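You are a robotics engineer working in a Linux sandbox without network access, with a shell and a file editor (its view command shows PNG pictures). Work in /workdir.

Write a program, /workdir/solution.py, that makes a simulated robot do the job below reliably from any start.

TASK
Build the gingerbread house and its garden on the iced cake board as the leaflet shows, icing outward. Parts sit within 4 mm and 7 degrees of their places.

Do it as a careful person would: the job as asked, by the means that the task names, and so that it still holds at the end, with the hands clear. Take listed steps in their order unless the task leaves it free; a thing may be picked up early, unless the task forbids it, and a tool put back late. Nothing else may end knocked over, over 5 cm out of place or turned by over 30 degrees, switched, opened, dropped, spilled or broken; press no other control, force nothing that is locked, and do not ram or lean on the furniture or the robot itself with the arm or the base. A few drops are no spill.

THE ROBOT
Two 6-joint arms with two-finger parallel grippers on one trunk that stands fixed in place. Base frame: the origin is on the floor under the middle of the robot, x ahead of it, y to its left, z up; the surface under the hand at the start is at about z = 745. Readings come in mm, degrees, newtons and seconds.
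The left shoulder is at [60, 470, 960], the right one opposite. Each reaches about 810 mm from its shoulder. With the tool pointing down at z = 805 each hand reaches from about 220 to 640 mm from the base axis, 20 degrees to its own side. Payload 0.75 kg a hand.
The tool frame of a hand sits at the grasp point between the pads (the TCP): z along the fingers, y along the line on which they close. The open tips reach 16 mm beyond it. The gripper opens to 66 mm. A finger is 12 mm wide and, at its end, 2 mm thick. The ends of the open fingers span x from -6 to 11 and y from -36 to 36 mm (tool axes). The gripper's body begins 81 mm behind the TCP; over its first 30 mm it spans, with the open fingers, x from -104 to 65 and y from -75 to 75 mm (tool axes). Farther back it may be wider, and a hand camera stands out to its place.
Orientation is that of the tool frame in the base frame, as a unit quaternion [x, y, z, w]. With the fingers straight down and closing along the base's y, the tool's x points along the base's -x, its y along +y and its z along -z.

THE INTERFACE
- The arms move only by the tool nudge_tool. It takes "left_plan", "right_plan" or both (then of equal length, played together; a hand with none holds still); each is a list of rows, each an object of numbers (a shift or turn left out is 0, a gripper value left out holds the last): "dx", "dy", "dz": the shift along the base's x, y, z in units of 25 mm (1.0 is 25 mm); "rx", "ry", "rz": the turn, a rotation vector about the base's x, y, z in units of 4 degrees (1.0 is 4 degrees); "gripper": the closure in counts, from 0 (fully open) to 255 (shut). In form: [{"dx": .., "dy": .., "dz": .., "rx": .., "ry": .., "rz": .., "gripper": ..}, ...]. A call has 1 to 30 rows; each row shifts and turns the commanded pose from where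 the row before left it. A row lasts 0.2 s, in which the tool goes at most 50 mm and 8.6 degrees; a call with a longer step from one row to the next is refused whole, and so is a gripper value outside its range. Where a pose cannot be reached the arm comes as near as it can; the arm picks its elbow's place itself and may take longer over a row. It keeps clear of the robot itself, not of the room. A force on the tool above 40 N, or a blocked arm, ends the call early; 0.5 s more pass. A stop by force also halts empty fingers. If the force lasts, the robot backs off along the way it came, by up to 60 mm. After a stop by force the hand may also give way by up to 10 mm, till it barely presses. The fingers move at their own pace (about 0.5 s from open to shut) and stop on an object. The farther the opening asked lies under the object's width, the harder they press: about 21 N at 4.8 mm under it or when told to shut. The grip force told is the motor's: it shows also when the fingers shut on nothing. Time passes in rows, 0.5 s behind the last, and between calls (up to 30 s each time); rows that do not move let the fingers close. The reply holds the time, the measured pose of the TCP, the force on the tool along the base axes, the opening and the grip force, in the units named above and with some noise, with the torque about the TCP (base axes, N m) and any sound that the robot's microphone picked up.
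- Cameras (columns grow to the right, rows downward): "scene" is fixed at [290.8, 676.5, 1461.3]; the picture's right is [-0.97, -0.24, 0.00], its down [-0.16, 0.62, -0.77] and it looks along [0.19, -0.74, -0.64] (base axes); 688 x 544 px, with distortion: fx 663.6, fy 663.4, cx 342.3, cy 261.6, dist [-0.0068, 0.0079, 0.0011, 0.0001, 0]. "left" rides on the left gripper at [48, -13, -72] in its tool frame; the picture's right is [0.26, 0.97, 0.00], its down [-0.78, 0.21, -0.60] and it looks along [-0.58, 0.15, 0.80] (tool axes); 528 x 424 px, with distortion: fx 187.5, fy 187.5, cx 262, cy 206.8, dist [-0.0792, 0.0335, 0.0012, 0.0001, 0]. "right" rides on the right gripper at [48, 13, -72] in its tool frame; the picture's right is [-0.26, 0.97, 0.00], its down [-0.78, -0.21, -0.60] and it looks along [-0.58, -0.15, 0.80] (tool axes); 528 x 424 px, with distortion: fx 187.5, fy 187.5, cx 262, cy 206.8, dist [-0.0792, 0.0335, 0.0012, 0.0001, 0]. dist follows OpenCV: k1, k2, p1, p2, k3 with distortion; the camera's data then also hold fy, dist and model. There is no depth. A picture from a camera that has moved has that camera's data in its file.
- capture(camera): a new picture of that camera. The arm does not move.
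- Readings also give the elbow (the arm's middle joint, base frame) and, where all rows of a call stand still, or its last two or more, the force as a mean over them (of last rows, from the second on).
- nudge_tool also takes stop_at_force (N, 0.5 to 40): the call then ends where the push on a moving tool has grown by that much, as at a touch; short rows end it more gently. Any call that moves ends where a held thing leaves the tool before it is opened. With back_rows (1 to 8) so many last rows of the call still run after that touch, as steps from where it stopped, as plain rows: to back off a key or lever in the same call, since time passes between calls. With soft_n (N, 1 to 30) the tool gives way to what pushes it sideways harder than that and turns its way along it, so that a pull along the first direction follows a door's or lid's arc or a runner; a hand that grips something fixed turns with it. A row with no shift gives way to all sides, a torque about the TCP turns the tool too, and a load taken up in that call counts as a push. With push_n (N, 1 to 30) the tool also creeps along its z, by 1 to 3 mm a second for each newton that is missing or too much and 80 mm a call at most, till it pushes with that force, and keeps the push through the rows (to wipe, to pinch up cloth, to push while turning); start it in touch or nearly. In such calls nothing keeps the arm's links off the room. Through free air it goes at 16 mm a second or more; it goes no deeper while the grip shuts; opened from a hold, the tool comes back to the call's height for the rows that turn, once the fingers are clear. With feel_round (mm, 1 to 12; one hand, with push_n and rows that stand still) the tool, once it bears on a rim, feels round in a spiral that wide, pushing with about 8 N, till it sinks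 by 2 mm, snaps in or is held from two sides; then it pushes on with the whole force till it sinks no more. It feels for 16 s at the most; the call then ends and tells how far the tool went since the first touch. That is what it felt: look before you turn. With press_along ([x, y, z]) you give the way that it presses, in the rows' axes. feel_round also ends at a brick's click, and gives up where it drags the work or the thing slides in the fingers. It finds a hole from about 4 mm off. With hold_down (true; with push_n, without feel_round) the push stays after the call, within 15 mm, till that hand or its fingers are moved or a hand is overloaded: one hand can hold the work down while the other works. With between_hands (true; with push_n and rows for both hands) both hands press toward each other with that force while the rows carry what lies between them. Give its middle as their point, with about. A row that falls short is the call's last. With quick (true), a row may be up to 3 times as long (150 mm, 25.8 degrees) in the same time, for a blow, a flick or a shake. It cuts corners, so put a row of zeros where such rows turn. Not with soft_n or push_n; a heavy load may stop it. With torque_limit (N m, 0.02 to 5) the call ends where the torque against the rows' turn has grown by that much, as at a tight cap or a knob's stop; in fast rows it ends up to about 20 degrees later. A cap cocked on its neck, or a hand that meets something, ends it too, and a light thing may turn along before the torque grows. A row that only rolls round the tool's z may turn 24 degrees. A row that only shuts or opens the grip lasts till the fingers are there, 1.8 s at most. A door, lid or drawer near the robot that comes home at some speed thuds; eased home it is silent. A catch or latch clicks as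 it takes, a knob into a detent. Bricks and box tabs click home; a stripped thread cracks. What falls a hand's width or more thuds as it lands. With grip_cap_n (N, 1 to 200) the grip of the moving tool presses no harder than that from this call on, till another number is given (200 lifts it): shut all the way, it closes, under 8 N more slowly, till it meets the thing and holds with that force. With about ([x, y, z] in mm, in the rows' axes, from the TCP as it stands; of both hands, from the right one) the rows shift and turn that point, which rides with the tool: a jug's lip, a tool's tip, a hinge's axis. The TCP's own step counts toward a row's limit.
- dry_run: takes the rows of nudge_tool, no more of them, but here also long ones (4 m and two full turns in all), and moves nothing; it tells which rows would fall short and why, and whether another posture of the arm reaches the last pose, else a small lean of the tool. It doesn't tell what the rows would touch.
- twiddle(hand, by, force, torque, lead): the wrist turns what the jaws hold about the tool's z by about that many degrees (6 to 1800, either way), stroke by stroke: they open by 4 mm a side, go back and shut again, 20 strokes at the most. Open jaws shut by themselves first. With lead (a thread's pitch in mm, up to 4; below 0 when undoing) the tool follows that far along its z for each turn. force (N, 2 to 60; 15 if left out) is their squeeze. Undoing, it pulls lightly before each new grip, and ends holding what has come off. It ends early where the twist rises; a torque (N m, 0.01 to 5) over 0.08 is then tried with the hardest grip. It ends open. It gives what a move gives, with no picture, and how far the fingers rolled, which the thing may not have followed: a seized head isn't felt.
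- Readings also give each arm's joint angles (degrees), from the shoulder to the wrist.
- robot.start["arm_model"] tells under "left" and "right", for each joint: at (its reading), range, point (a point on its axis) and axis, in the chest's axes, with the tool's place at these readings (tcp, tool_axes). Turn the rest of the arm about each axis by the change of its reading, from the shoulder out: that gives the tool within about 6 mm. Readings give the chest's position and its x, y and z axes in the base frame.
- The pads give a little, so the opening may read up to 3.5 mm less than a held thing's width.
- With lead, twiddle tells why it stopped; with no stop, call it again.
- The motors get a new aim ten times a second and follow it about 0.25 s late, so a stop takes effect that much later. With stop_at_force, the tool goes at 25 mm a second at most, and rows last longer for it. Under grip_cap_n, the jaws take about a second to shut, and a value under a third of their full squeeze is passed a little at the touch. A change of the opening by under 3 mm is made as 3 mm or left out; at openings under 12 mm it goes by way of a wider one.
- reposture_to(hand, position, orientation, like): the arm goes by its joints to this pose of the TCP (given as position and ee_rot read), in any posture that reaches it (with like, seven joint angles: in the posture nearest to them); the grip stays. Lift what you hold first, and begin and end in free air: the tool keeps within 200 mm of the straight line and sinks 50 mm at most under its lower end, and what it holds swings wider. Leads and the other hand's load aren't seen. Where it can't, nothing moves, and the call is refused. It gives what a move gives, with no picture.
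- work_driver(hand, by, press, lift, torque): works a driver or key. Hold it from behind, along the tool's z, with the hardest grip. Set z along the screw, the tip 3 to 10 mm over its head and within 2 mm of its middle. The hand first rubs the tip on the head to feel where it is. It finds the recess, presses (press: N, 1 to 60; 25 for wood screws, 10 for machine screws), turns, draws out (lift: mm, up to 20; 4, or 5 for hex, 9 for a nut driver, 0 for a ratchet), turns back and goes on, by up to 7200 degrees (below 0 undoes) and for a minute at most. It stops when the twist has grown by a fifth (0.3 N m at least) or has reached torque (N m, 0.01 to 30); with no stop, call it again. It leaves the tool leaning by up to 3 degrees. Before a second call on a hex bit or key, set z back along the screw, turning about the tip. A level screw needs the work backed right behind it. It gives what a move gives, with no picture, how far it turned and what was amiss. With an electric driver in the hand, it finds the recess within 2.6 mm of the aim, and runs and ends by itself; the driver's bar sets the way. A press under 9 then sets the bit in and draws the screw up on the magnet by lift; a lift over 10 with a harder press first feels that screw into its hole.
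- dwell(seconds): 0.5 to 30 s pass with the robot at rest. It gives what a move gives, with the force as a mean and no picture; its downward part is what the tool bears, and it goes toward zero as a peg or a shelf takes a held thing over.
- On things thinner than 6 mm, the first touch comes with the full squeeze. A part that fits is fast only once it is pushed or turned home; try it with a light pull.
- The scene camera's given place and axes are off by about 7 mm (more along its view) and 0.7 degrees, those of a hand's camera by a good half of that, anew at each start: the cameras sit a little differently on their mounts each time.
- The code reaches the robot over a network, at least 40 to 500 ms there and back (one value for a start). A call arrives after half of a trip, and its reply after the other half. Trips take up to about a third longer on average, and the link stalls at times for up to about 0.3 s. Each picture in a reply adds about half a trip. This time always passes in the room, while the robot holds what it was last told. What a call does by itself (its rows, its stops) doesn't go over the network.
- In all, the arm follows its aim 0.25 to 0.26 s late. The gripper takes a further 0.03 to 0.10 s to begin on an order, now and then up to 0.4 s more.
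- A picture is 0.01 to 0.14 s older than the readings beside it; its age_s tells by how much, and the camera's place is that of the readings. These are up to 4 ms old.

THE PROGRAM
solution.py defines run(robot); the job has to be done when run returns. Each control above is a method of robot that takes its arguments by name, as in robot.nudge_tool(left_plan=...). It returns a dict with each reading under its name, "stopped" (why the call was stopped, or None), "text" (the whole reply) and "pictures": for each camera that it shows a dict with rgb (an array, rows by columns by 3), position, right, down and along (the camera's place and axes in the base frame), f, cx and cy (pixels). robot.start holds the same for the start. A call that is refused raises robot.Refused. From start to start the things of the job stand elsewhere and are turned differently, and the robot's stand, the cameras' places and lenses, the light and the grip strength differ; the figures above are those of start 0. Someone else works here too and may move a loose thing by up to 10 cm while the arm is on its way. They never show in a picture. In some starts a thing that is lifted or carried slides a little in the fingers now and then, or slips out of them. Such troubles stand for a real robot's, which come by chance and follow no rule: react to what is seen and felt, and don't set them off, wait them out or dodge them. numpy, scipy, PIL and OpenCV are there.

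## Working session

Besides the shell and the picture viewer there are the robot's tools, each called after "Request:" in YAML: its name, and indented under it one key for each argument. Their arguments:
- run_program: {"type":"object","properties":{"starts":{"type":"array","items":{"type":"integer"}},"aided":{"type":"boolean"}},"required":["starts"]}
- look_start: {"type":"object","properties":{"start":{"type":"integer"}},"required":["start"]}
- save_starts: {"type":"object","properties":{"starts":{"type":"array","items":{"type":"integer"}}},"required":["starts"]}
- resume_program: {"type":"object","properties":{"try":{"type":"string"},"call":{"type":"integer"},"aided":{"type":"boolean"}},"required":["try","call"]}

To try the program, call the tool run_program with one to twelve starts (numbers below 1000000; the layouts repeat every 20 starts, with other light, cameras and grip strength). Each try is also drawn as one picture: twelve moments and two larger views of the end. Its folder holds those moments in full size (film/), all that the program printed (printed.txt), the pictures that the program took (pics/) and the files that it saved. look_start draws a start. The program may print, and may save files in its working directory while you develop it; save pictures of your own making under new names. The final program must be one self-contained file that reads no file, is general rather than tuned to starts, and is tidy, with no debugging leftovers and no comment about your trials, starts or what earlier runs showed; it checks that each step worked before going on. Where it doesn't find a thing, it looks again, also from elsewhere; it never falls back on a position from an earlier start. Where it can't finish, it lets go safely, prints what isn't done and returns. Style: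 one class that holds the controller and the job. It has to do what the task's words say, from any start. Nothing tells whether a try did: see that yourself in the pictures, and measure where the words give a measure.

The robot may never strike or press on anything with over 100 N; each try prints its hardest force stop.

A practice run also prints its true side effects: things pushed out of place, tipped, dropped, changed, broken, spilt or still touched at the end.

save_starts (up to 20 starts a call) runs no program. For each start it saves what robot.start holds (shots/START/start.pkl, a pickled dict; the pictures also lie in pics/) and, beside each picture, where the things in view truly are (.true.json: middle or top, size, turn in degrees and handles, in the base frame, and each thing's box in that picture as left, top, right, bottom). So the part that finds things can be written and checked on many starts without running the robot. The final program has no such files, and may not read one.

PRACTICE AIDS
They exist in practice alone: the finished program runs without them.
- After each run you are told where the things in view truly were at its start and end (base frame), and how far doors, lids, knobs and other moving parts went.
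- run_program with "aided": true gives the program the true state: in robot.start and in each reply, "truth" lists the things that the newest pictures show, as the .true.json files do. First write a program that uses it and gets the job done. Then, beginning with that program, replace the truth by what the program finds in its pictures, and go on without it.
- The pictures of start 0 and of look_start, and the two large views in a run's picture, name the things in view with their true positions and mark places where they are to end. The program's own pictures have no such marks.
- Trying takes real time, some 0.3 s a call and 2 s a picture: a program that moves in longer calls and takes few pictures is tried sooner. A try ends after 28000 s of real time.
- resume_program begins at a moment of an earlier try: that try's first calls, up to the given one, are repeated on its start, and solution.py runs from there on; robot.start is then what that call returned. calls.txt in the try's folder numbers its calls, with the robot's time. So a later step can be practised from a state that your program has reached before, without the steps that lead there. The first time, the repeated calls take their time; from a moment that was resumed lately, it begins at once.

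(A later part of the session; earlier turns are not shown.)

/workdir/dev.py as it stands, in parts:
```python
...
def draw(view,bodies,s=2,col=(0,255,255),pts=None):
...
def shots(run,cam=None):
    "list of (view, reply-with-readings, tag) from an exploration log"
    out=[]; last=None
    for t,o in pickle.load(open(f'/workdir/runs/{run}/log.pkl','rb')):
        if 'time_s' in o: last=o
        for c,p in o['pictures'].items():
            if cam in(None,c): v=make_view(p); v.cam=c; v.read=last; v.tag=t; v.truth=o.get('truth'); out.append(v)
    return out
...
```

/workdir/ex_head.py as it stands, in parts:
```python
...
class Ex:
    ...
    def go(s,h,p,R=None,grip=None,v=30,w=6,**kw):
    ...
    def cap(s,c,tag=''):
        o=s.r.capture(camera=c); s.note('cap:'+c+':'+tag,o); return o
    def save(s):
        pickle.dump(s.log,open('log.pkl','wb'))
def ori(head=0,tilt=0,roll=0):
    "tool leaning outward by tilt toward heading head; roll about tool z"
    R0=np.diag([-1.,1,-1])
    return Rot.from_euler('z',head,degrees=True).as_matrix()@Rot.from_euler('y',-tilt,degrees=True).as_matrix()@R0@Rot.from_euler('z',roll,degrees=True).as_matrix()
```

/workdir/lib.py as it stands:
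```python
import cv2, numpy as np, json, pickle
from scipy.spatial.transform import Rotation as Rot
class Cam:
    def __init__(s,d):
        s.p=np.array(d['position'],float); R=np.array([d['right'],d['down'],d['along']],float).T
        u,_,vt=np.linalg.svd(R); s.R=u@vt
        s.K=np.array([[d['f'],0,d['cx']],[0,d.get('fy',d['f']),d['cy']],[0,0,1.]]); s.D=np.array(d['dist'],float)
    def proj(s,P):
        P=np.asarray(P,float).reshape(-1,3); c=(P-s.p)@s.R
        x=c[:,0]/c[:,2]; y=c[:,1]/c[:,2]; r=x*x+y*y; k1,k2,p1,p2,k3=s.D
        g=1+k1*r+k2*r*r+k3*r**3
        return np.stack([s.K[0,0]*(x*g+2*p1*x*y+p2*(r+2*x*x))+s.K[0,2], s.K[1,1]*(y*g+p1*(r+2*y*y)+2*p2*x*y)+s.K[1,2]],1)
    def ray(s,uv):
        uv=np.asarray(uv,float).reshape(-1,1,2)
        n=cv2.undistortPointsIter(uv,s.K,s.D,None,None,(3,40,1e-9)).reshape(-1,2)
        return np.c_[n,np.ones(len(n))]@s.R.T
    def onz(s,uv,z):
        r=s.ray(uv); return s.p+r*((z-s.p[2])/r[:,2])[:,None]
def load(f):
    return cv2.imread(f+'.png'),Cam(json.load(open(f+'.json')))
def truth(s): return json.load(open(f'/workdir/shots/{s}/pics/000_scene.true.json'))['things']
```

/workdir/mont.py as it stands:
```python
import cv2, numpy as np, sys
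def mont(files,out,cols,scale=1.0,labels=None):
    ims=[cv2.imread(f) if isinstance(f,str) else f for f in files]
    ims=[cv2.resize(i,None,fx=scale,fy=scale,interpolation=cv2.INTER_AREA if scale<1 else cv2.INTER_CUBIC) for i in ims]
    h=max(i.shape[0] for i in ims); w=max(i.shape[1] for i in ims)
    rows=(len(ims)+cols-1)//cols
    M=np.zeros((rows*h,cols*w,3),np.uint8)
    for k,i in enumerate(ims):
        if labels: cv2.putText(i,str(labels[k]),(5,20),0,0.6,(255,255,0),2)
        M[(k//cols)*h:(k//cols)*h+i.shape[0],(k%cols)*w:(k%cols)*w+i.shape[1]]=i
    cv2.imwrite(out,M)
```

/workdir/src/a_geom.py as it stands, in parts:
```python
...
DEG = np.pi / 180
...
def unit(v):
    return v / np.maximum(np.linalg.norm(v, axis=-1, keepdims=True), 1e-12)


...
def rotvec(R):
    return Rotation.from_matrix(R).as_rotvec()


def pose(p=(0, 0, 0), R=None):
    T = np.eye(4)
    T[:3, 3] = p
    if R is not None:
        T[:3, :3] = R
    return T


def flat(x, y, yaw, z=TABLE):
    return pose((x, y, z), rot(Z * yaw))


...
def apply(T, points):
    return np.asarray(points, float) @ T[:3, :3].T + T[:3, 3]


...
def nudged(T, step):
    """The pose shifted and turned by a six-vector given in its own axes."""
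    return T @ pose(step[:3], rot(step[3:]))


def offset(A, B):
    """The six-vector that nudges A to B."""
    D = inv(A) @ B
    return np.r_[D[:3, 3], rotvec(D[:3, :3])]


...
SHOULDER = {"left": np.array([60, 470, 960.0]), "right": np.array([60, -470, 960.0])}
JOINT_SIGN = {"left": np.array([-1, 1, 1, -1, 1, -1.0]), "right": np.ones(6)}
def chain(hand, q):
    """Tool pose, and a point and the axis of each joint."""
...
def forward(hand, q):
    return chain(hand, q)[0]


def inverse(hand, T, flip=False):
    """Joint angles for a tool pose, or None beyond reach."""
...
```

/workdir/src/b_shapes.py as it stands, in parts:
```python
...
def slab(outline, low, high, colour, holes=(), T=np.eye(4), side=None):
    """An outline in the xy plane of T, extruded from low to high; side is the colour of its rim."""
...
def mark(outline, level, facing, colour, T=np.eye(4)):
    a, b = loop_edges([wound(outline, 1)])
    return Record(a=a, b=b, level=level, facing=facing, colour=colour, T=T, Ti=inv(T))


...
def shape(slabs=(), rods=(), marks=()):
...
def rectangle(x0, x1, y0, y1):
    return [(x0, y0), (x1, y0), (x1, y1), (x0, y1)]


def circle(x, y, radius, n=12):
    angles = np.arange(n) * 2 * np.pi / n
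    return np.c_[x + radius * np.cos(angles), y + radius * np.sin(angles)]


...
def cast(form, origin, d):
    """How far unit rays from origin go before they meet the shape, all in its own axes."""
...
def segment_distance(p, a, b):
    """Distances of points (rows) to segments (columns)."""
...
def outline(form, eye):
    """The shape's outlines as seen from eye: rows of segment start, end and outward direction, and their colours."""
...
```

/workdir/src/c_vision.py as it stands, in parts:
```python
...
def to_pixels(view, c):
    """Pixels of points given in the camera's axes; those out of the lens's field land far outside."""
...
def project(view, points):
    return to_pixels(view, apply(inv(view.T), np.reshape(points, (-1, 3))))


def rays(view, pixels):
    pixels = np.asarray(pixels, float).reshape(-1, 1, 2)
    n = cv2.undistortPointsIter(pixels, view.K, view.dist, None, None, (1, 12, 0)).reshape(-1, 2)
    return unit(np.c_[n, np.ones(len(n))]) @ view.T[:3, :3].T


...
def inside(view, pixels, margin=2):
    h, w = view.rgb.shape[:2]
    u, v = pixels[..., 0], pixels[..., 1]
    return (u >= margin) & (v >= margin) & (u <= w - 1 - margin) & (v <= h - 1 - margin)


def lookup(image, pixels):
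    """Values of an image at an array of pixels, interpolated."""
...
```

```bash
cd /workdir; cat > src/d_fit.py <<'E'
# ---------------------------------------------------------------- fitting shapes to pictures
# A frame is a pose relative to its parent, with what was believed of it before (prior, spread).
# A body is a frame with a shape; a view hangs on a frame too.

def frame(T, sigma, parent=None, **more):
    return Record(T=T, prior=T, spread=np.diag(np.square(sigma)), parent=parent, **more)


def world(f):
    return f.T if f.parent is None else world(f.parent) @ f.T


def lineage(f):
    return [] if f is None else [f] + lineage(f.parent)


def tone(rgb):
    """Redness, blueness and brightness, as logarithms."""
    log = np.log(rgb + 10)
    return np.stack([log[..., 0] - log[..., 1], log[..., 2] - log[..., 1], log.mean(-1)], -1)


def unlike(tones, colour):
    """How many deviations the tones lie from a colour."""
    mean, deviation, slope = COLOURS[colour]
    d = tones - np.array(mean, np.float32)
    return np.sqrt(((d[..., 0] - slope[0] * d[..., 2]) / deviation[0]) ** 2
                   + ((d[..., 1] - slope[1] * d[..., 0]) / deviation[1]) ** 2 + (d[..., 2] / deviation[2]) ** 2)


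def likeness(view, colour, blur=0):
    """A map of how well each pixel has the colour, from 0 to 1."""
    maps = view.__dict__.setdefault("maps", {})
    if "tone" not in maps:
        maps["tone"] = tone(cv2.GaussianBlur(view.rgb, (0, 0), 0.7))
    if (colour, blur) not in maps:
        maps[colour, blur] = (cv2.GaussianBlur(likeness(view, colour), (0, 0), blur) if blur
                              else np.clip((3.8 - unlike(maps["tone"], colour)) / 1.6, 0, 1).astype(np.float32))
    return maps[colour, blur]


def first_hit(view, bodies, d):
    """Depth and index of the body that each ray from the camera meets first."""
    depths = np.full((len(bodies) + 1, len(d)), 1e9)
    for row, body in zip(depths, bodies):
        T = world(body)
        row[:] = cast(body.form, apply(inv(T), view.T[:3, 3]), d @ T[:3, :3])
    return depths.min(0), depths.argmin(0)


def visible_edges(view, body, scene, spacing=3.5):
    """Points on the body's outline that the view should show against another colour."""
    T = world(body)
    eye = apply(inv(T), view.T[:3, 3])
    rows, colours = outline(body.form, eye)
    length = np.linalg.norm(rows[:, 1] - rows[:, 0], axis=1)
    counts = np.ceil(length / 0.8).astype(int)
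    which = np.repeat(np.arange(len(rows)), counts)
    share = (np.arange(len(which)) - np.repeat(np.cumsum(counts) - counts, counts) + 0.5) / counts[which]
    along = unit(rows[:, 1] - rows[:, 0])[which]
    points = rows[which, 0] + along * (share * length[which])[:, None]
    uv = project(view, apply(T, points))
    tangent = project(view, apply(T, points + along * 0.1)) - uv
    scale = np.linalg.norm(tangent, axis=1) * 10
    run = np.cumsum(np.where(inside(view, uv, 4), scale * (length / np.maximum(counts, 1))[which], 0))
    corner = np.minimum(share, 1 - share) * length[which] * scale
    keep = np.flatnonzero((np.diff(run // spacing, prepend=0) > 0) & ((corner > 1.2) | (length[which] < 6)))
    points, uv, which, along = points[keep], uv[keep], which[keep], along[keep]
    out = np.cross(along, points - eye)
    out = unit(out * np.sign(np.sum(out * rows[which, 2], 1))[:, None])
    normal = unit(tangent[keep])[:, ::-1] * [1, -1]
    normal *= np.sign(np.sum(normal * (project(view, apply(T, points + out * 0.1)) - uv), 1))[:, None]
    colours, reach = colours[which], np.linalg.norm(points - eye, axis=1)
    keep = cast(body.form, eye, unit(points + out * 0.15 - eye)) > reach - 2.5
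    others = [b for b in scene if b is not body]
    if others and keep.any():
        depth, hit = first_hit(view, others, rays(view, np.concatenate([uv + 3 * normal, uv - 2.5 * normal])))
        behind = np.array([b.colour for b in others] + [""])[hit[:len(uv)]]
        keep &= (depth[:len(uv)] > reach - 3) & (depth[len(uv):] > reach - 3)
        keep &= (behind != colours) | (depth[:len(uv)] < reach + 1) & (colours != body.colour)
    return Record(view=view, body=body, points=points[keep], out=out[keep], uv=uv[keep], normal=normal[keep], colours=colours[keep])


def measure_edges(edges, reach):
    """Looks along each outline point's normal for the step out of its colour."""
    view, steps = edges.view, np.arange(-2 * reach - 4, 2 * reach + 5) / 2
    line = edges.uv[:, None] + steps[:, None] * edges.normal[:, None]
    aside = edges.normal[:, None, ::-1] * [0.8, -0.8]
    profile = (lookup(view.rgb, line + aside) + lookup(view.rgb, line - aside)) / 2
    tones = tone(profile)
    slope = np.linalg.norm(profile[:, 2:] - profile[:, :-2], axis=2)
    off = np.zeros(tones.shape[:2], np.float32)
    for colour in np.unique(edges.colours):
        off[edges.colours == colour] = unlike(tones[edges.colours == colour], colour)
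    inner, outer = off[:, 1:-7], off[:, 7:-1]
    contrast = np.linalg.norm((tones[:, 7:-1] - tones[:, 1:-7]) * np.float32([2, 2, 1]), axis=2)
    before, peak, after = slope[:, 2:-4], slope[:, 3:-3], slope[:, 4:-2]
    merit = (np.clip((4.6 - inner) / 1.5, 0, 1) * np.clip((outer - inner + 0.3) / 1.2, 0, 1) * np.clip((contrast - 0.07) / 0.2, 0, 1)
             * (peak >= before) * (peak > after) * inside(view, line[:, 4:-4]))
    strength = np.sqrt(peak / np.maximum((peak * (merit > 0)).max(1, keepdims=True), 1e-6))
    best = np.argmax(merit * strength * np.exp(-np.square(steps[4:-4] / reach)), 1)
    rows = np.arange(len(best))
    b, p, a = before[rows, best], peak[rows, best], after[rows, best]
    shift = steps[4:-4][best] + 0.25 * (a - b) / np.maximum(2 * p - a - b, 1e-6)
    edges.merit = merit[rows, best]
    edges.found = edges.uv + np.where(edges.merit > 0, shift, 0)[:, None] * edges.normal
    return edges


def misses(edges):
    """How far each found edge lies from the outline (pixels), and how that changes as the point moves."""
    view = edges.view
    p = apply(world(edges.body), edges.points)
    uv = np.split(project(view, np.concatenate([p, p + X * 0.05, p + Y * 0.05, p + Z * 0.05])), 4)
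    gradient = np.stack([np.sum((moved - uv[0]) * edges.normal, 1) * 20 for moved in uv[1:]], 1)
    return np.sum((edges.found - uv[0]) * edges.normal, 1), gradient, p


def adjust(groups, free, tolerance):
    """One robust least-squares step of the free frames; gives their joint covariance."""
    H, g = np.zeros((6 * len(free),) * 2), np.zeros(6 * len(free))
    for k, f in enumerate(free):
        block = slice(6 * k, 6 * k + 6)
        H[block, block] = np.linalg.inv(f.spread + np.eye(6) * 1e-12)
        g[block] = H[block, block] @ offset(f.T, f.prior)
    for edges in groups:
        miss, gradient, p = misses(edges)
        J = np.zeros((len(p), len(g)))
        for k, f in enumerate(free):
            sign = any(f is x for x in lineage(edges.body)) - any(f is x for x in lineage(edges.view.frame))
            if sign:
                T = world(f)
                J[:, 6 * k:6 * k + 6] = sign * np.c_[gradient @ T[:3, :3], np.cross(p - T[:3, 3], gradient) @ T[:3, :3]]
        weight = edges.merit / (1 + (miss / tolerance) ** 2) ** 2 / (1.2 * tolerance) ** 2
        H += J.T @ (J * weight[:, None])
        g += J.T @ (miss * weight)
    covariance = np.linalg.inv(H)
    for f, step in zip(free, (covariance @ g).reshape(-1, 6)):
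        f.T = nudged(f.T, step)
    for edges in groups:
        edges.view.T = world(edges.view.frame)
    return covariance


def fit(views, bodies, scene, free, reaches=(8, 4, 2.5)):
    """Moves the free frames till the bodies' outlines lie on the views' edges."""
    for reach in reaches:
        for view in views:
            view.T = world(view.frame)
        groups = [visible_edges(view, body, scene, 3.5 if reach < 5 else 5) for view in views for body in bodies]
        groups = [measure_edges(edges, reach) for edges in groups if len(edges.uv)]
        for share in (0.8, 0.5, 0.35, 0.3):
            covariance = adjust(groups, free, max(reach * share, 0.8))
    for edges in groups:
        edges.good = (edges.merit > 0.2) & (np.abs(misses(edges)[0]) < 1.3)
    return Record(groups=groups, covariance=covariance, free=free)


def support(result, body=None, view=None):
    """How many outline points were found where the fit has them, and what share of all that is."""
    good = [e.good for e in result.groups if (body is None or e.body is body) and (view is None or e.view is view)]
    good = np.concatenate(good + [np.zeros(0, bool)])
    return int(good.sum()), good.sum() / max(len(good), 1)


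def agreement(groups, f, steps, blur):
    """For each trial nudge of frame f: how well the outlines then part their colours from the rest."""
    T = world(f)
    R = Rotation.from_rotvec(steps[:, 3:]).as_matrix()
    total = np.zeros(len(steps))
    for edges in groups:
        view = edges.view
        sign = any(f is x for x in lineage(edges.body)) - any(f is x for x in lineage(view.frame))
        if not sign:
            continue
        p = apply(inv(T) @ world(edges.body), edges.points)
        p = p @ R.transpose(0, 2, 1) + steps[:, None, :3] if sign > 0 else (p - steps[:, None, :3]) @ R
        uv = to_pixels(view, apply(inv(view.T) @ T, p.reshape(-1, 3))).reshape(len(steps), -1, 2)
        for colour in np.unique(edges.colours):
            pick = edges.colours == colour
            image, step = likeness(view, colour, blur), edges.normal[pick] * (blur + 0.7)
            total += np.sum((lookup(image, uv[:, pick] - step) - lookup(image, uv[:, pick] + step)) * inside(view, uv[:, pick]), 1)
    return total


def search(views, bodies, scene, f, spread=None, blurs=(7, 5, 3.5, 2.5, 1.5), count=400, seed=0):
    """Moves frame f to where the bodies' colours fit best, by ever narrower random trials."""
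    for view in views:
        view.T = world(view.frame)
    groups = [visible_edges(view, body, scene, 9) for view in views for body in bodies]
    groups = [edges for edges in groups if len(edges.uv)]
    rng = np.random.default_rng(seed)
    prior = f.spread if spread is None else spread
    precision = np.linalg.inv(prior + np.eye(6) * 1e-12)
    steps, spread = np.zeros((1, 6)), prior
    for blur in blurs:
        root = np.linalg.cholesky(spread + np.eye(6) * 1e-14)
        steps = np.r_[steps, steps[rng.integers(len(steps), size=count)] + rng.standard_normal((count, 6)) @ root.T]
        score = agreement(groups, f, steps, blur) - 0.1 * np.sum(steps @ precision * steps, 1)
        steps = steps[np.argsort(-score)[:12]]
        spread = 0.2 * spread + 0.25 * np.cov(steps.T)
    f.T = nudged(f.T, steps[0])
    for view in views:
        view.T = world(view.frame)


E
cat > src/bb_parts.py <<'E'
COLOURS = {
    "icing": ((0.2, -0.2, 5.25), (0.07, 0.05, 0.17), (-0.2, 0)),
    "rim": ((1.1, 0.0, 3.5), (0.3, 0.15, 0.3), (0, 0)),
    "pink": ((0.95, -0.1, 4.55), (0.2, 0.1, 0.3), (-0.5, 0)),
    "green": ((-0.2, -0.65, 4.4), (0.12, 0.2, 0.4), (0, 0)),
    "yellow": ((0.33, -0.95, 4.8), (0.1, 0.22, 0.3), (0, 0)),
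    "hole": ((0.5, -0.2, 3.4), (0.35, 0.2, 0.5), (0, 0)),
}
def board_shape(P):
    rods = []
    for s in (-1, 1):
        for t in (-1, 1):
            rods.append(rod((s*P['wx']+t*P['wg'], P['wy']-P['wl'], P['wz']), (s*P['wx']+t*P['wg'], P['wy']+P['wl'], P['wz']), P['wr'], "pink"))
            rods.append(rod((s*P['wx']-P['sl'], P['wy']+t*P['sy'], P['sz']), (s*P['wx']+P['sl'], P['wy']+t*P['sy'], P['sz']), P['sr'], "pink"))
            rods.append(rod((s*P['tx']+t*P['te'], P['ty']-P['tel'], P['tez']), (s*P['tx']+t*P['te'], P['ty']+P['tel'], P['tez']), P['ter'], "green"))
            for u in (-1, 1):
                rods.append(rod((s*P['tx']+t*P['t0'], P['ty']+u*P['tg'], P['tz']), (s*P['tx']+t*P['t1'], P['ty']+u*P['tg'], P['tz']), P['tr'], "green"))
    for x, colour in ((-P['rx'], "pink"), (0, "yellow"), (P['rx'], "green")):
        ring = np.c_[circle(x, P['ry'], P['rR'], 14), np.full(14, P['rz'])]
        rods += [rod(a, b, P['rr'], colour, False) for a, b in zip(ring, np.roll(ring, 1, 0))]
    return shape([slab(rectangle(-155, 155, -P['h'], P['h']), -P['th'], 0, "icing", side="rim")], rods,
                 [mark(circle(s*P['hx'], P['hy'], P['hr']), 0, 1, "hole") for s in (-1, 1)])
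BP=dict(wx=46,wg=7,wy=32,wl=30,wz=7,wr=3,sl=5,sy=64.5,sz=7,sr=3,tx=116,ty=-20,te=33.5,tel=5,tez=7,ter=3,t0=15,t1=26,tg=7,tz=7,tr=3,rx=70,ry=-85,rR=14.8,rz=3,rr=2.5,h=108,th=12,hx=40,hy=-50,hr=2.8)
E
cat > t1.py <<'E'
from dev import *
from lib import truth
import time
ims=[]
form=board_shape(BP)
for run,s in (('005_start9',9),('005_start6',6),('005_start12',12)):
    t=truth(s)[0]; B=frame(flat(t['centre'][0],t['centre'][1],t['yaw']*DEG,757),[0]*6,form=form,colour='icing')
    V=shots(run); V=[v for v in V if v.cam=='right'][:-7]+[v for v in V if v.cam=='left'][:-8]
    for v in V:
        t0=time.time()
        v.frame=frame(v.T,[8,8,8,3*DEG,3*DEG,3*DEG])
        search([v],[B],[B],v.frame,count=600); t1=time.time()
        r=fit([v],[B],[B],[v.frame],(8,6,4,2.5))
        n,sh=support(r); D=v.frame.T@inv(v.frame.prior)
        print(s,v.cam[0],n,round(sh,2),v.frame.T[:3,3]-v.frame.prior[:3,3],rotvec(D[:3,:3])/DEG,round(t1-t0,2),round(time.time()-t1,2))
        if s==9 and len(ims)<12 : ims.append(draw(v,[(form,B.T)],1,(255,255,0)))
mont(ims,'v/a.png',4)
E
python3 t1.py
```

```text
9 r 309 0.77 [ 0.41 12.38 -3.26] [ 0.77 -4.89  2.54] 0.2 0.1
9 r 352 0.76 [-2.69 11.48 -6.32] [ 1.11 -4.88  3.16] 0.17 0.06
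9 r 355 0.59 [-1.72 12.59 -4.03] [ 0.92 -4.45  4.13] 0.29 0.08
9 r 449 0.73 [-8.04  6.98 -4.71] [ 1.6  -5.12  3.81] 0.26 0.09
9 r 364 0.63 [-11.83   3.29  -1.15] [ 2.38 -4.84  4.02] 0.29 0.09
9 r 464 0.54 [-7.29 16.87 -2.31] [ 0.72 -5.55  3.9 ] 0.3 0.08
9 r 413 0.55 [-9.59 15.55  0.37] [-0.05 -5.78  3.18] 0.27 0.08
9 r 353 0.65 [-3.87 13.88  1.18] [ 1.14 -4.73  4.4 ] 0.25 0.07
9 r 241 0.73 [-2.23  9.43  0.18] [ 1.46 -4.71  3.99] 0.17 0.07
9 r 398 0.59 [-22.2   12.3    4.48] [ 1.53 -5.69  3.36] 0.28 0.08
9 r 305 0.87 [-0.12 13.69 -3.93] [ 0.6  -5.06  2.86] 0.19 0.07
9 l 271 0.77 [ 5.75 -3.03  2.  ] [-0.58  2.47  2.68] 0.19 0.07
9 l 314 0.72 [ 4.01 -3.93  1.46] [-0.07  2.    2.79] 0.29 0.1
9 l 318 0.48 [ 4.21 -2.17  1.38] [-0.18  2.4   3.65] 0.25 0.07
9 l 404 0.66 [ 7.91 -2.05 -0.51] [0.24 2.45 3.46] 0.23 0.07
9 l 437 0.62 [ 9.52  4.01 -1.23] [-0.47  2.97  3.41] 0.25 0.07
9 l 403 0.58 [ 1.4   1.8  -0.76] [-1.44  2.98  3.68] 0.26 0.07
9 l 382 0.57 [-0.53  6.25 -5.24] [-1.95  2.58  3.4 ] 0.26 0.07
9 l 371 0.63 [ 2.82 -6.65  9.35] [1.4  2.27 4.17] 0.23 0.07
9 l 336 0.75 [ 6.08 -0.89  0.75] [-0.65  2.87  2.89] 0.2 0.07
9 l 386 0.59 [ 2.64  9.14 -6.81] [-2.12  2.57  2.7 ] 0.26 0.08
9 l 288 0.75 [ 5.42 -6.28  1.98] [-0.04  2.41  2.22] 0.2 0.07
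6 r 303 0.91 [6.18 5.33 2.05] [-1.93 -1.73  0.79] 0.13 0.1
6 r 358 0.79 [6.28 4.8  0.98] [-1.85 -1.64  1.15] 0.15 0.07
6 r 367 0.6 [6.21 1.77 0.99] [-1.4  -1.32  1.73] 0.17 0.1
6 r 355 0.59 [ 1.98 -1.94 -1.53] [-1.57 -2.08  1.6 ] 0.18 0.07
6 r 383 0.63 [-0.92 -5.75 -0.92] [-0.75 -2.17  1.64] 0.21 0.07
6 r 437 0.57 [1.59 6.06 1.58] [-1.75 -1.76  1.62] 0.23 0.07
6 r 425 0.59 [-2.65  1.57  1.8 ] [-0.58 -2.21  1.51] 0.22 0.08
6 r 323 0.6 [1.87 3.18 2.78] [-2.13 -1.78  2.09] 0.17 0.07
6 r 330 0.79 [3.29 1.26 0.18] [-1.57 -1.61  1.37] 0.14 0.08
6 l 283 0.76 [ 6.38 -9.3  -4.94] [ 0.78 -2.05 -0.76] 0.2 0.1
6 l 298 0.65 [  2.67 -11.42  -4.8 ] [ 1.54 -2.19 -1.13] 0.26 0.11
6 l 368 0.53 [ 2.47 -8.6  -6.55] [ 0.96 -2.53 -1.86] 0.21 0.07
6 l 386 0.68 [ 1.35 -8.08 -8.2 ] [ 1.46 -2.53 -1.42] 0.2 0.08
6 l 426 0.62 [-1.23 -3.68 -7.97] [ 0.74 -2.2  -1.49] 0.2 0.08
6 l 441 0.6 [  2.16 -10.57  -4.  ] [ 0.34 -1.37 -1.51] 0.22 0.07
6 l 410 0.58 [ -2.44 -11.38  -4.27] [ 0.48 -1.7  -1.63] 0.2 0.08
6 l 342 0.57 [ 5.14 -9.14 -0.34] [ 0.52 -1.34 -2.05] 0.26 0.09
6 l 294 0.72 [ 3.3  -9.14 -5.65] [ 0.39 -2.5  -1.28] 0.14 0.07
6 l 379 0.59 [-10.48 -10.78  -4.48] [ 0.73 -2.94 -0.9 ] 0.17 0.07
6 l 290 0.73 [ 4.54 -9.56 -5.88] [ 0.81 -2.28 -0.82] 0.14 0.07
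12 r 242 0.69 [0.74 0.49 8.79] [ 1.36  1.24 -0.85] 0.2 0.1
12 r 271 0.57 [ 4.57 -0.35  8.31] [ 1.51  1.97 -0.84] 0.19 0.07
12 r 308 0.5 [-4.35 -1.23  5.5 ] [ 1.68  0.58 -1.14] 0.18 0.08
12 r 326 0.51 [-3.96  5.5   6.42] [ 0.52  0.64 -1.3 ] 0.21 0.08
12 r 403 0.71 [ 2.56  6.56 12.21] [ 0.58  2.67 -1.43] 0.18 0.07
12 r 365 0.64 [ 2.65 -2.53  6.13] [ 1.47  1.98 -1.54] 0.17 0.07
12 r 376 0.65 [ 5.94 -2.88  5.61] [ 1.32  2.24 -1.65] 0.16 0.07
12 r 398 0.67 [-7.93 -0.4   2.34] [ 1.26 -0.16 -1.87] 0.18 0.09
12 r 315 0.82 [ 0.44 -1.36  6.51] [ 1.14  2.21 -1.48] 0.17 0.07
12 r 294 0.49 [ 5.14 -0.82  5.67] [ 1.2   1.96 -0.91] 0.18 0.08
12 r 260 0.72 [-0.59  0.31  7.62] [ 1.46  1.08 -0.99] 0.15 0.07
12 l 270 0.85 [9.77 1.32 5.15] [-0.15  1.09  1.1 ] 0.13 0.07
12 l 349 0.78 [ 5.56 -0.98  3.62] [0.1  0.57 0.99] 0.16 0.07
12 l 329 0.58 [ 4.07 -1.    5.55] [-0.21  1.24  0.76] 0.17 0.07
12 l 401 0.54 [-0.61 -2.12 -0.22] [ 0.53 -0.88  0.71] 0.22 0.08
12 l 403 0.59 [6.28 0.19 7.66] [0.34 1.11 0.77] 0.26 0.12
12 l 396 0.65 [ 0.46 -0.05  2.57] [0.11 1.18 0.86] 0.28 0.09
12 l 395 0.65 [0.77 0.15 2.72] [0.24 0.99 0.9 ] 0.18 0.07
12 l 352 0.63 [ 2.59 -0.04  5.85] [-0.79  1.85  0.38] 0.16 0.07
12 l 329 0.74 [ 0.2  -2.48  2.03] [-0.08  0.98  1.07] 0.14 0.07
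12 l 394 0.6 [1.27 1.01 0.69] [0.68 1.54 0.76] 0.2 0.07
12 l 269 0.85 [10.42  1.69  5.06] [-0.24  1.19  1.06] 0.14 0.07
```

```bash
cd /workdir; cat > shapefit.py <<'E'
from dev import *
def shape_step(items,build,P,keys,sig=3.0,tol=0.8,reaches=(4,2.5)):
    """items: list of (views, bodies, scene, free, {name:[bodies]}); build(P)->{name:form}"""
    forms=build(P); alts=[build({**P,k:P[k]+0.02}) for k in keys]
    H=np.eye(len(keys))/sig**2; g=np.zeros(len(keys)); tot=[]
    for views,bodies,scene,free,names in items:
        for n,bs in names.items():
            for b in bs: b.form=forms[n]; b.key=n
        r=fit(views,bodies,scene,free,reaches); Js=[];Jp=[];M=[];W=[]
        for e in r.groups:
            miss,grad,p=misses(e); T=world(e.body); eye=apply(inv(T),e.view.T[:3,3])
            J=np.zeros((len(p),len(keys)))
            if hasattr(e.body,'key'):
                rows,_=outline(e.body.form,eye); w=segment_distance(e.points,rows[:,0],rows[:,1]).argmin(1)
                d=rows[w,1]-rows[w,0]; sh=np.sum((e.points-rows[w,0])*d,1)/np.maximum(np.sum(d*d,1),1e-9)
                for k,a in enumerate(alts):
                    r2,_=outline(a[e.body.key],eye)
                    if r2.shape!=rows.shape: continue
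                    dd=(r2-rows)[w]; dp=(dd[:,0]*(1-sh[:,None])+dd[:,1]*sh[:,None])/0.02
                    dp[np.abs(dp).max(1)>8]=0
                    J[:,k]=np.sum((dp@T[:3,:3].T)*grad,1)
            Q=np.zeros((len(p),6*len(free)))
            for k,f in enumerate(free):
                sign=any(f is x for x in lineage(e.body))-any(f is x for x in lineage(e.view.frame)); Tf=world(f)
                Q[:,6*k:6*k+6]=sign*np.c_[grad@Tf[:3,:3],np.cross(p-Tf[:3,3],grad)@Tf[:3,:3]]
            Js.append(J);Jp.append(Q);M.append(miss);W.append(e.merit/(1+(miss/tol)**2)**2)
        Js,Jp,M,W=map(np.concatenate,(Js,Jp,M,W))
        A=Jp.T@(Jp*W[:,None]); 
        for k,f in enumerate(free): A[6*k:6*k+6,6*k:6*k+6]+=np.linalg.inv(f.spread+np.eye(6)*1e-12)
        Bm=Jp.T@(Js*W[:,None]); Ai=np.linalg.inv(A)
        H+=Js.T@(Js*W[:,None])-Bm.T@Ai@Bm; g+=Js.T@(M*W)
        tot.append((support(r)[1],np.median(np.abs(M[W>0]))))
    d=np.linalg.solve(H,g)
    for k,x in zip(keys,d): P[k]=P[k]+x
    return np.mean(tot,0),np.sqrt(np.diag(np.linalg.inv(H)))
E
cat > t2.py <<'E'
from shapefit import *
from lib import truth
items=[]
form=board_shape(BP)
for run,s in (('005_start9',9),('005_start6',6),('005_start12',12)):
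    t=truth(s)[0]; B=frame(flat(t['centre'][0],t['centre'][1],t['yaw']*DEG,757),[0]*6,form=form,colour='icing')
    V=shots(run); V=[v for v in V if v.cam=='right'][:-7]+[v for v in V if v.cam=='left'][:-8]
    for v in V:
        v.frame=frame(v.T,[15,15,15,5*DEG,5*DEG,5*DEG]); v.s=s
        search([v],[B],[B],v.frame,count=600); fit([v],[B],[B],[v.frame],(8,6,4)); v.maps={}
        items.append(([v],[B],[B],[v.frame],{'b':[B]}))
P=dict(BP); keys=list(P)
for it in range(8):
    st,sd=shape_step(items,lambda P:{'b':board_shape(P)},P,keys,tol=1.5 if it<4 else .8); print(st)
print({k:round(float(v),2) for k,v in P.items()}); print(sd)
pickle.dump([(i[0][0].s,i[0][0].cam,i[0][0].read,i[0][0].frame.prior,i[0][0].frame.T,i[1][0].T) for i in items],open('poses.pkl','wb'))
mont([draw(items[k][0][0],[(board_shape(P),items[k][1][0].T)],2,(255,255,0)) for k in (5,16)],'v/a.png',2)
E
python3 t2.py
```

```text
[0.66 0.4 ]
[0.74 0.25]
[0.77 0.18]
[0.78 0.16]
[0.78 0.15]
[0.77 0.15]
[0.77 0.15]
[0.77 0.15]
{'wx': 45.95, 'wg': 6.93, 'wy': 31.92, 'wl': 28.67, 'wz': 2.99, 'wr': 3.74, 'sl': 4.91, 'sy': 64.54, 'sz': 2.8, 'sr': 3.55, 'tx': 114.93, 'ty': -20.01, 'te': 33.53, 'tel': 5.0, 'tez': 2.13, 'ter': 3.4, 't0': 14.15, 't1': 24.91, 'tg': 6.87, 'tz': 2.21, 'tr': 3.46, 'rx': 69.91, 'ry': -83.95, 'rR': 15.33, 'rz': 2.58, 'rr': 2.65, 'h': 108.03, 'th': 12.68, 'hx': 39.96, 'hy': -47.97, 'hr': 2.41}
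[0.02 0.02 0.04 0.06 0.07 0.02 0.07 0.04 0.09 0.04 0.03 0.04 0.03 0.07 0.08 0.03 0.05 0.06 0.02 0.06 0.02 0.04 0.04 0.02 0.06 0.02 0.03 0.41 0.09 0.1  0.07]
```

View /workdir/v/a.png

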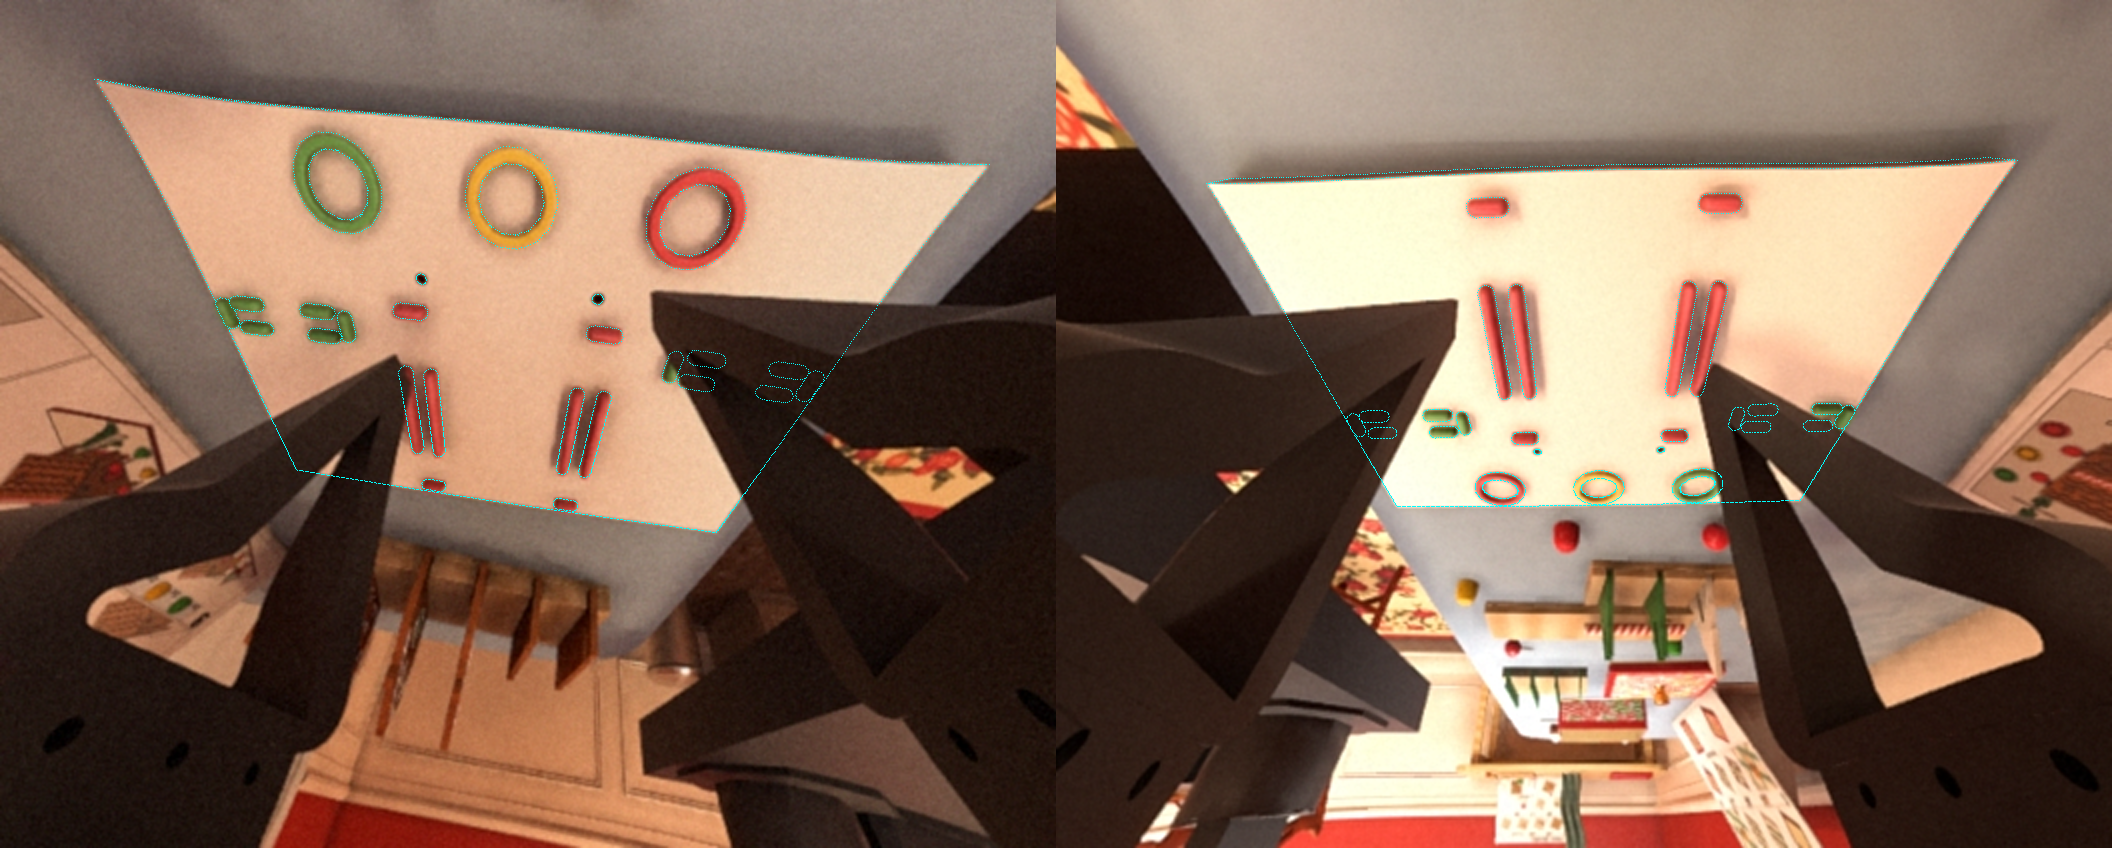

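```bash
cd /workdir
python3 - <<'E'
import re
s=open('/workdir/src/bb_parts.py').read()
s=re.sub(r"BP=dict.*","BP={'wx': 46, 'wg': 6.95, 'wy': 32, 'wl': 28.7, 'wz': 3.0, 'wr': 3.7, 'sl': 4.9, 'sy': 64.5, 'sz': 2.8, 'sr': 3.55, 'tx': 115, 'ty': -20, 'te': 33.5, 'tel': 5.0, 'tez': 2.2, 'ter': 3.4, 't0': 14.15, 't1': 24.9, 'tg': 6.9, 'tz': 2.2, 'tr': 3.45, 'rx': 70, 'ry': -84, 'rR': 15.33, 'rz': 2.6, 'rr': 2.65, 'h': 108, 'th': 13, 'hx': 40, 'hy': -48, 'hr': 2.4}",s)
open('/workdir/src/bb_parts.py','w').write(s)
E
cat > t3.py <<'E'
from dev import *
from scipy.optimize import least_squares
D=pickle.load(open('poses.pkl','rb'))
for s in(9,6,12):
  for h in HANDS:
    d=[x for x in D if x[0]==s and x[1]==h]
    Q=[];Tr=[]
    for x in d:
        T=pose(x[2][h+'_position'],Rotation.from_quat(x[2][h+'_ee_rot']).as_matrix()); Q.append(inverse(h,T)); Tr.append(T)
    M=inv(Tr[0])@d[0][3]
    def res(p,show=False):
        r=[]
        for q,x in zip(Q,d):
            T,P,A=chain(h,q); c=T[:3,3]-T[:3,2]*110
            g=np.array([A[j]@np.cross(c-P[j],-Z) for j in range(6)])/500
            Tt=forward(h,q+p[:6]*DEG+g*p[6:12]*DEG); C=nudged(Tt@M,np.r_[p[12:15],p[15:18]*DEG])
            B=nudged(x[5],np.r_[p[18:21],0,0,p[21]*DEG]); meas=B@inv(x[5])@x[4]
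            e=offset(Tt,meas@inv(nudged(M,np.r_[p[12:15],p[15:18]*DEG]))); r.append(np.r_[e[:3],e[3:]/DEG*3])
        if show: print((np.array(r)/[1,1,1,3,3,3]).std(0))
        return np.r_[np.ravel(r),p/np.r_[[4]*6,[2]*6,[4]*3,[.5]*3,.5,.5,2,.4]*.7]
    o=least_squares(res,np.zeros(22)); print(s,h,'off',o.x[:6],'sag',o.x[6:12],'mount',o.x[12:18],'B',o.x[18:]); res(o.x,True)
E
python3 t3.py
```

```text
9 left off [ 1.23 -0.27  0.83 -2.7  -0.19 -1.28] sag [-0.    0.08 -0.19 -0.14 -0.59  0.  ] mount [-1.24  1.13  2.26 -0.22  0.45  0.33] B [ 0.15 -0.16  0.48 -0.19]
[0.29 0.27 0.28 0.07 0.07 0.05]
9 right off [ 2.53 -1.2   1.09 -3.78 -4.82 -0.58] sag [-0.    0.31  1.01  0.62 -1.09  0.  ] mount [-0.75  2.9   0.96 -0.03 -0.2  -0.15] B [0.76 0.75 3.25 0.55]
[0.92 0.51 0.64 0.07 0.08 0.07]
6 left off [-1.17 -0.    0.63  2.35 -1.35  0.15] sag [-0.    0.23 -0.97  0.12 -0.79 -0.  ] mount [ 0.55  0.95  6.3  -0.22  0.15  0.1 ] B [ 0.23 -0.25  1.3  -0.5 ]
[0.34 0.26 0.31 0.05 0.08 0.12]
6 right off [ 0.95  0.89 -0.18 -2.74 -0.46  0.25] sag [ 0.   -0.31  0.27  0.05 -0.08 -0.  ] mount [-2.11  4.53 -1.37 -0.25 -0.07 -0.01] B [-0.07 -0.08 -0.66  0.06]
[0.3  0.67 0.43 0.08 0.09 0.11]
12 left off [-0.3   0.36  0.    0.9  -0.08 -1.77] sag [ 0.   -0.08  0.02 -0.16 -0.13 -0.  ] mount [-0.93 -0.65 -2.33 -0.32 -0.23 -0.19] B [ 0.17  0.14 -1.06  0.4 ]
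[0.42 0.47 0.45 0.1  0.15 0.15]
12 right off [-0.15 -0.5   0.67  1.38 -1.32  0.42] sag [ 0.    0.08  0.2   0.13 -0.48 -0.  ] mount [-0.35 -2.2  -6.89 -0.46 -0.12 -0.07] B [ 0.23 -0.41  0.8   0.32]
[0.51 0.39 0.49 0.04 0.12 0.13]
```

```bash
cd /workdir
cat src/a_geom.py ex_head.py > solution.py; cat >> solution.py <<'E'
def joints(h,o,near=None):
    q=np.delete(o[h+'_joint angles'],2)*JOINT_SIGN[h]*DEG; q0=q.copy()
    T,P,A=chain(h,q); R=Rotation.from_quat(o[h+'_ee_rot']).as_matrix()
    Jp=np.cross(A,T[:3,3]-P).T; Je=np.cross(A,P[2]-P).T*[1,1,0,0,0,0]
    J=np.r_[Jp/.05,Je/.1,A.T/(.04*DEG),np.eye(6)/(.04*DEG)]
    r=np.r_[(o[h+'_position']-T[:3,3])/.05,(o[h+'_elbow']-P[2])/.1,rotvec(R@T[:3,:3].T)/(.04*DEG),np.zeros(6)]
    return q+np.linalg.lstsq(J,r,rcond=None)[0]
def run(robot):
    e=Ex(robot); D=[]; yaw=robot.start['truth'][0]['yaw']; b=np.array(robot.start['truth'][0]['centre'])
    import builtins; out=[]; global print; print=lambda *a: out.append(a)
    def rowto(h,T):
        p0,R0=e.cmd[h]; e.cmd[h]=(T[:3,3].copy(),T[:3,:3].copy())
        return dict(zip('dx dy dz rx ry rz'.split(),map(float,np.r_[(T[:3,3]-p0)/25,rotvec(T[:3,:3]@R0.T)/DEG/4])))
    def mv(h,qs,tag):
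        o=robot.nudge_tool(**{h+'_plan':[rowto(h,forward(h,q)) for q in qs]}); e.last=o
        D.append((tag,h,o['time_s'],qs[-1].copy(),joints(h,o),o[h+'_contact_force'],o[h+'_position']))
    def sync(h,p,R):
        o=robot.reposture_to(hand=h,position=[float(x) for x in p],orientation=[float(x) for x in Rotation.from_matrix(R).as_quat()]); e.last=o; e.cmd[h]=(np.array(p,float),R)
        out.append(o['text']); q=inverse(h,pose(p,R)); D.append(('sync',h,o['time_s'],q.copy(),joints(h,o),o[h+'_contact_force'],o[h+'_position'])); return q
    if yaw==2:   # small steps, all joints at once
        e.go('left',[350,450,1020]); h='right'; q=sync(h,[470,-100,930],ori(40,20))
        q=q+3*DEG; mv(h,[q-2*DEG,q-DEG,q],'in')
        for step,n in((.1,30),(.2,15),(.04,30)):
            for k in range(n): q=q+step*DEG; mv(h,[q],'s%g'%step)
        q=q-6*DEG; mv(h,[q+4*DEG,q+2*DEG,q],'in')
        for step,n in((-.1,30),(-.2,15),(-.04,30)):
            for k in range(n): q=q+step*DEG; mv(h,[q],'s%g'%step)
    elif yaw in(8,104):  # hysteresis over postures
        rng=np.random.default_rng(int(yaw)); h='right' if yaw==8 else 'left'; o='left' if yaw==8 else 'right'; sg=1 if yaw==8 else -1
        e.go(o,[300,500*sg,1020]); q=sync(h,[450,-250*sg,1020],ori(30*sg,0))
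        for k in range(16):
            while 1:
                hd=rng.uniform(0,50); r=rng.uniform(330,680); T=pose(SHOULDER[h]+[r*np.cos(hd*DEG),sg*r*np.sin(hd*DEG),rng.uniform(0,60)],ori(sg*hd+rng.uniform(-60,60),rng.uniform(0,50),rng.uniform(-60,60)))
                q1=inverse(h,T)
                if q1 is not None and q1[2]>35*DEG and q1[4]>20*DEG and T[0,3]<660 and abs(q1[5])<2.5: break
            n=int(np.ceil(max(np.abs(q1-q).max()/DEG/3,2)))
            path=list(np.linspace(q,q1,n+1)[1:]); q=q1
            while path: mv(h,path[:30],'far'); path=path[30:]
            s=rng.choice([-1,1],6); s[1]=-1
            for sign,n in((1,2),(1,5),(-1,2),(-1,5)):
                d=s*sign*DEG*np.array([1,4 if n==2 else 1,2.5 if n==2 else 1,2,2,2]); mv(h,[q+d*(i+1)/n for i in range(n)],'h%d'%n); q=q+d
    else:  # pictures of the grippers
        for h,o,sg in(('right','left',1),('left','right',-1)):
            e.go(o,[300,450*sg,1020],ori())
            u=unit((b-SHOULDER[h])*[1,1,0]); hd=np.arctan2(u[1],u[0])/DEG
            e.go(h,b-u*70+Z*200,ori(hd,5)); e.cap(h,'board')
            e.go(h,b-u*60+Z*90,ori(hd,5))
            for g in (0,80,160,220,255):
                e.go(h,e.cmd[h][0],grip=g); e.go(h,e.cmd[h][0]); e.cap(h,'fing')
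            e.go(h,b-u*70+Z*200,ori(hd,5,50*sg),grip=0); e.cap(h,'board')
            e.go(h,b-u*20+Z*200,ori(hd,30,-50*sg),grip=0); e.cap(h,'board')
        e.go('left',[400,260,1000],ori(-40,0)); 
        e.go('right',[400,-20,930],ori(75,55))
        e.go('left',[430,130,930],ori(-45,0))
        for r in(-135,-90,-45,0,45,90,135):
            e.go('left',[430,130,930],ori(-45,0,r),w=8); e.cap('right','hand')
        e.save()
    pickle.dump((D,out),open('D.pkl','wb'))
E
```

```text
(no output)
```

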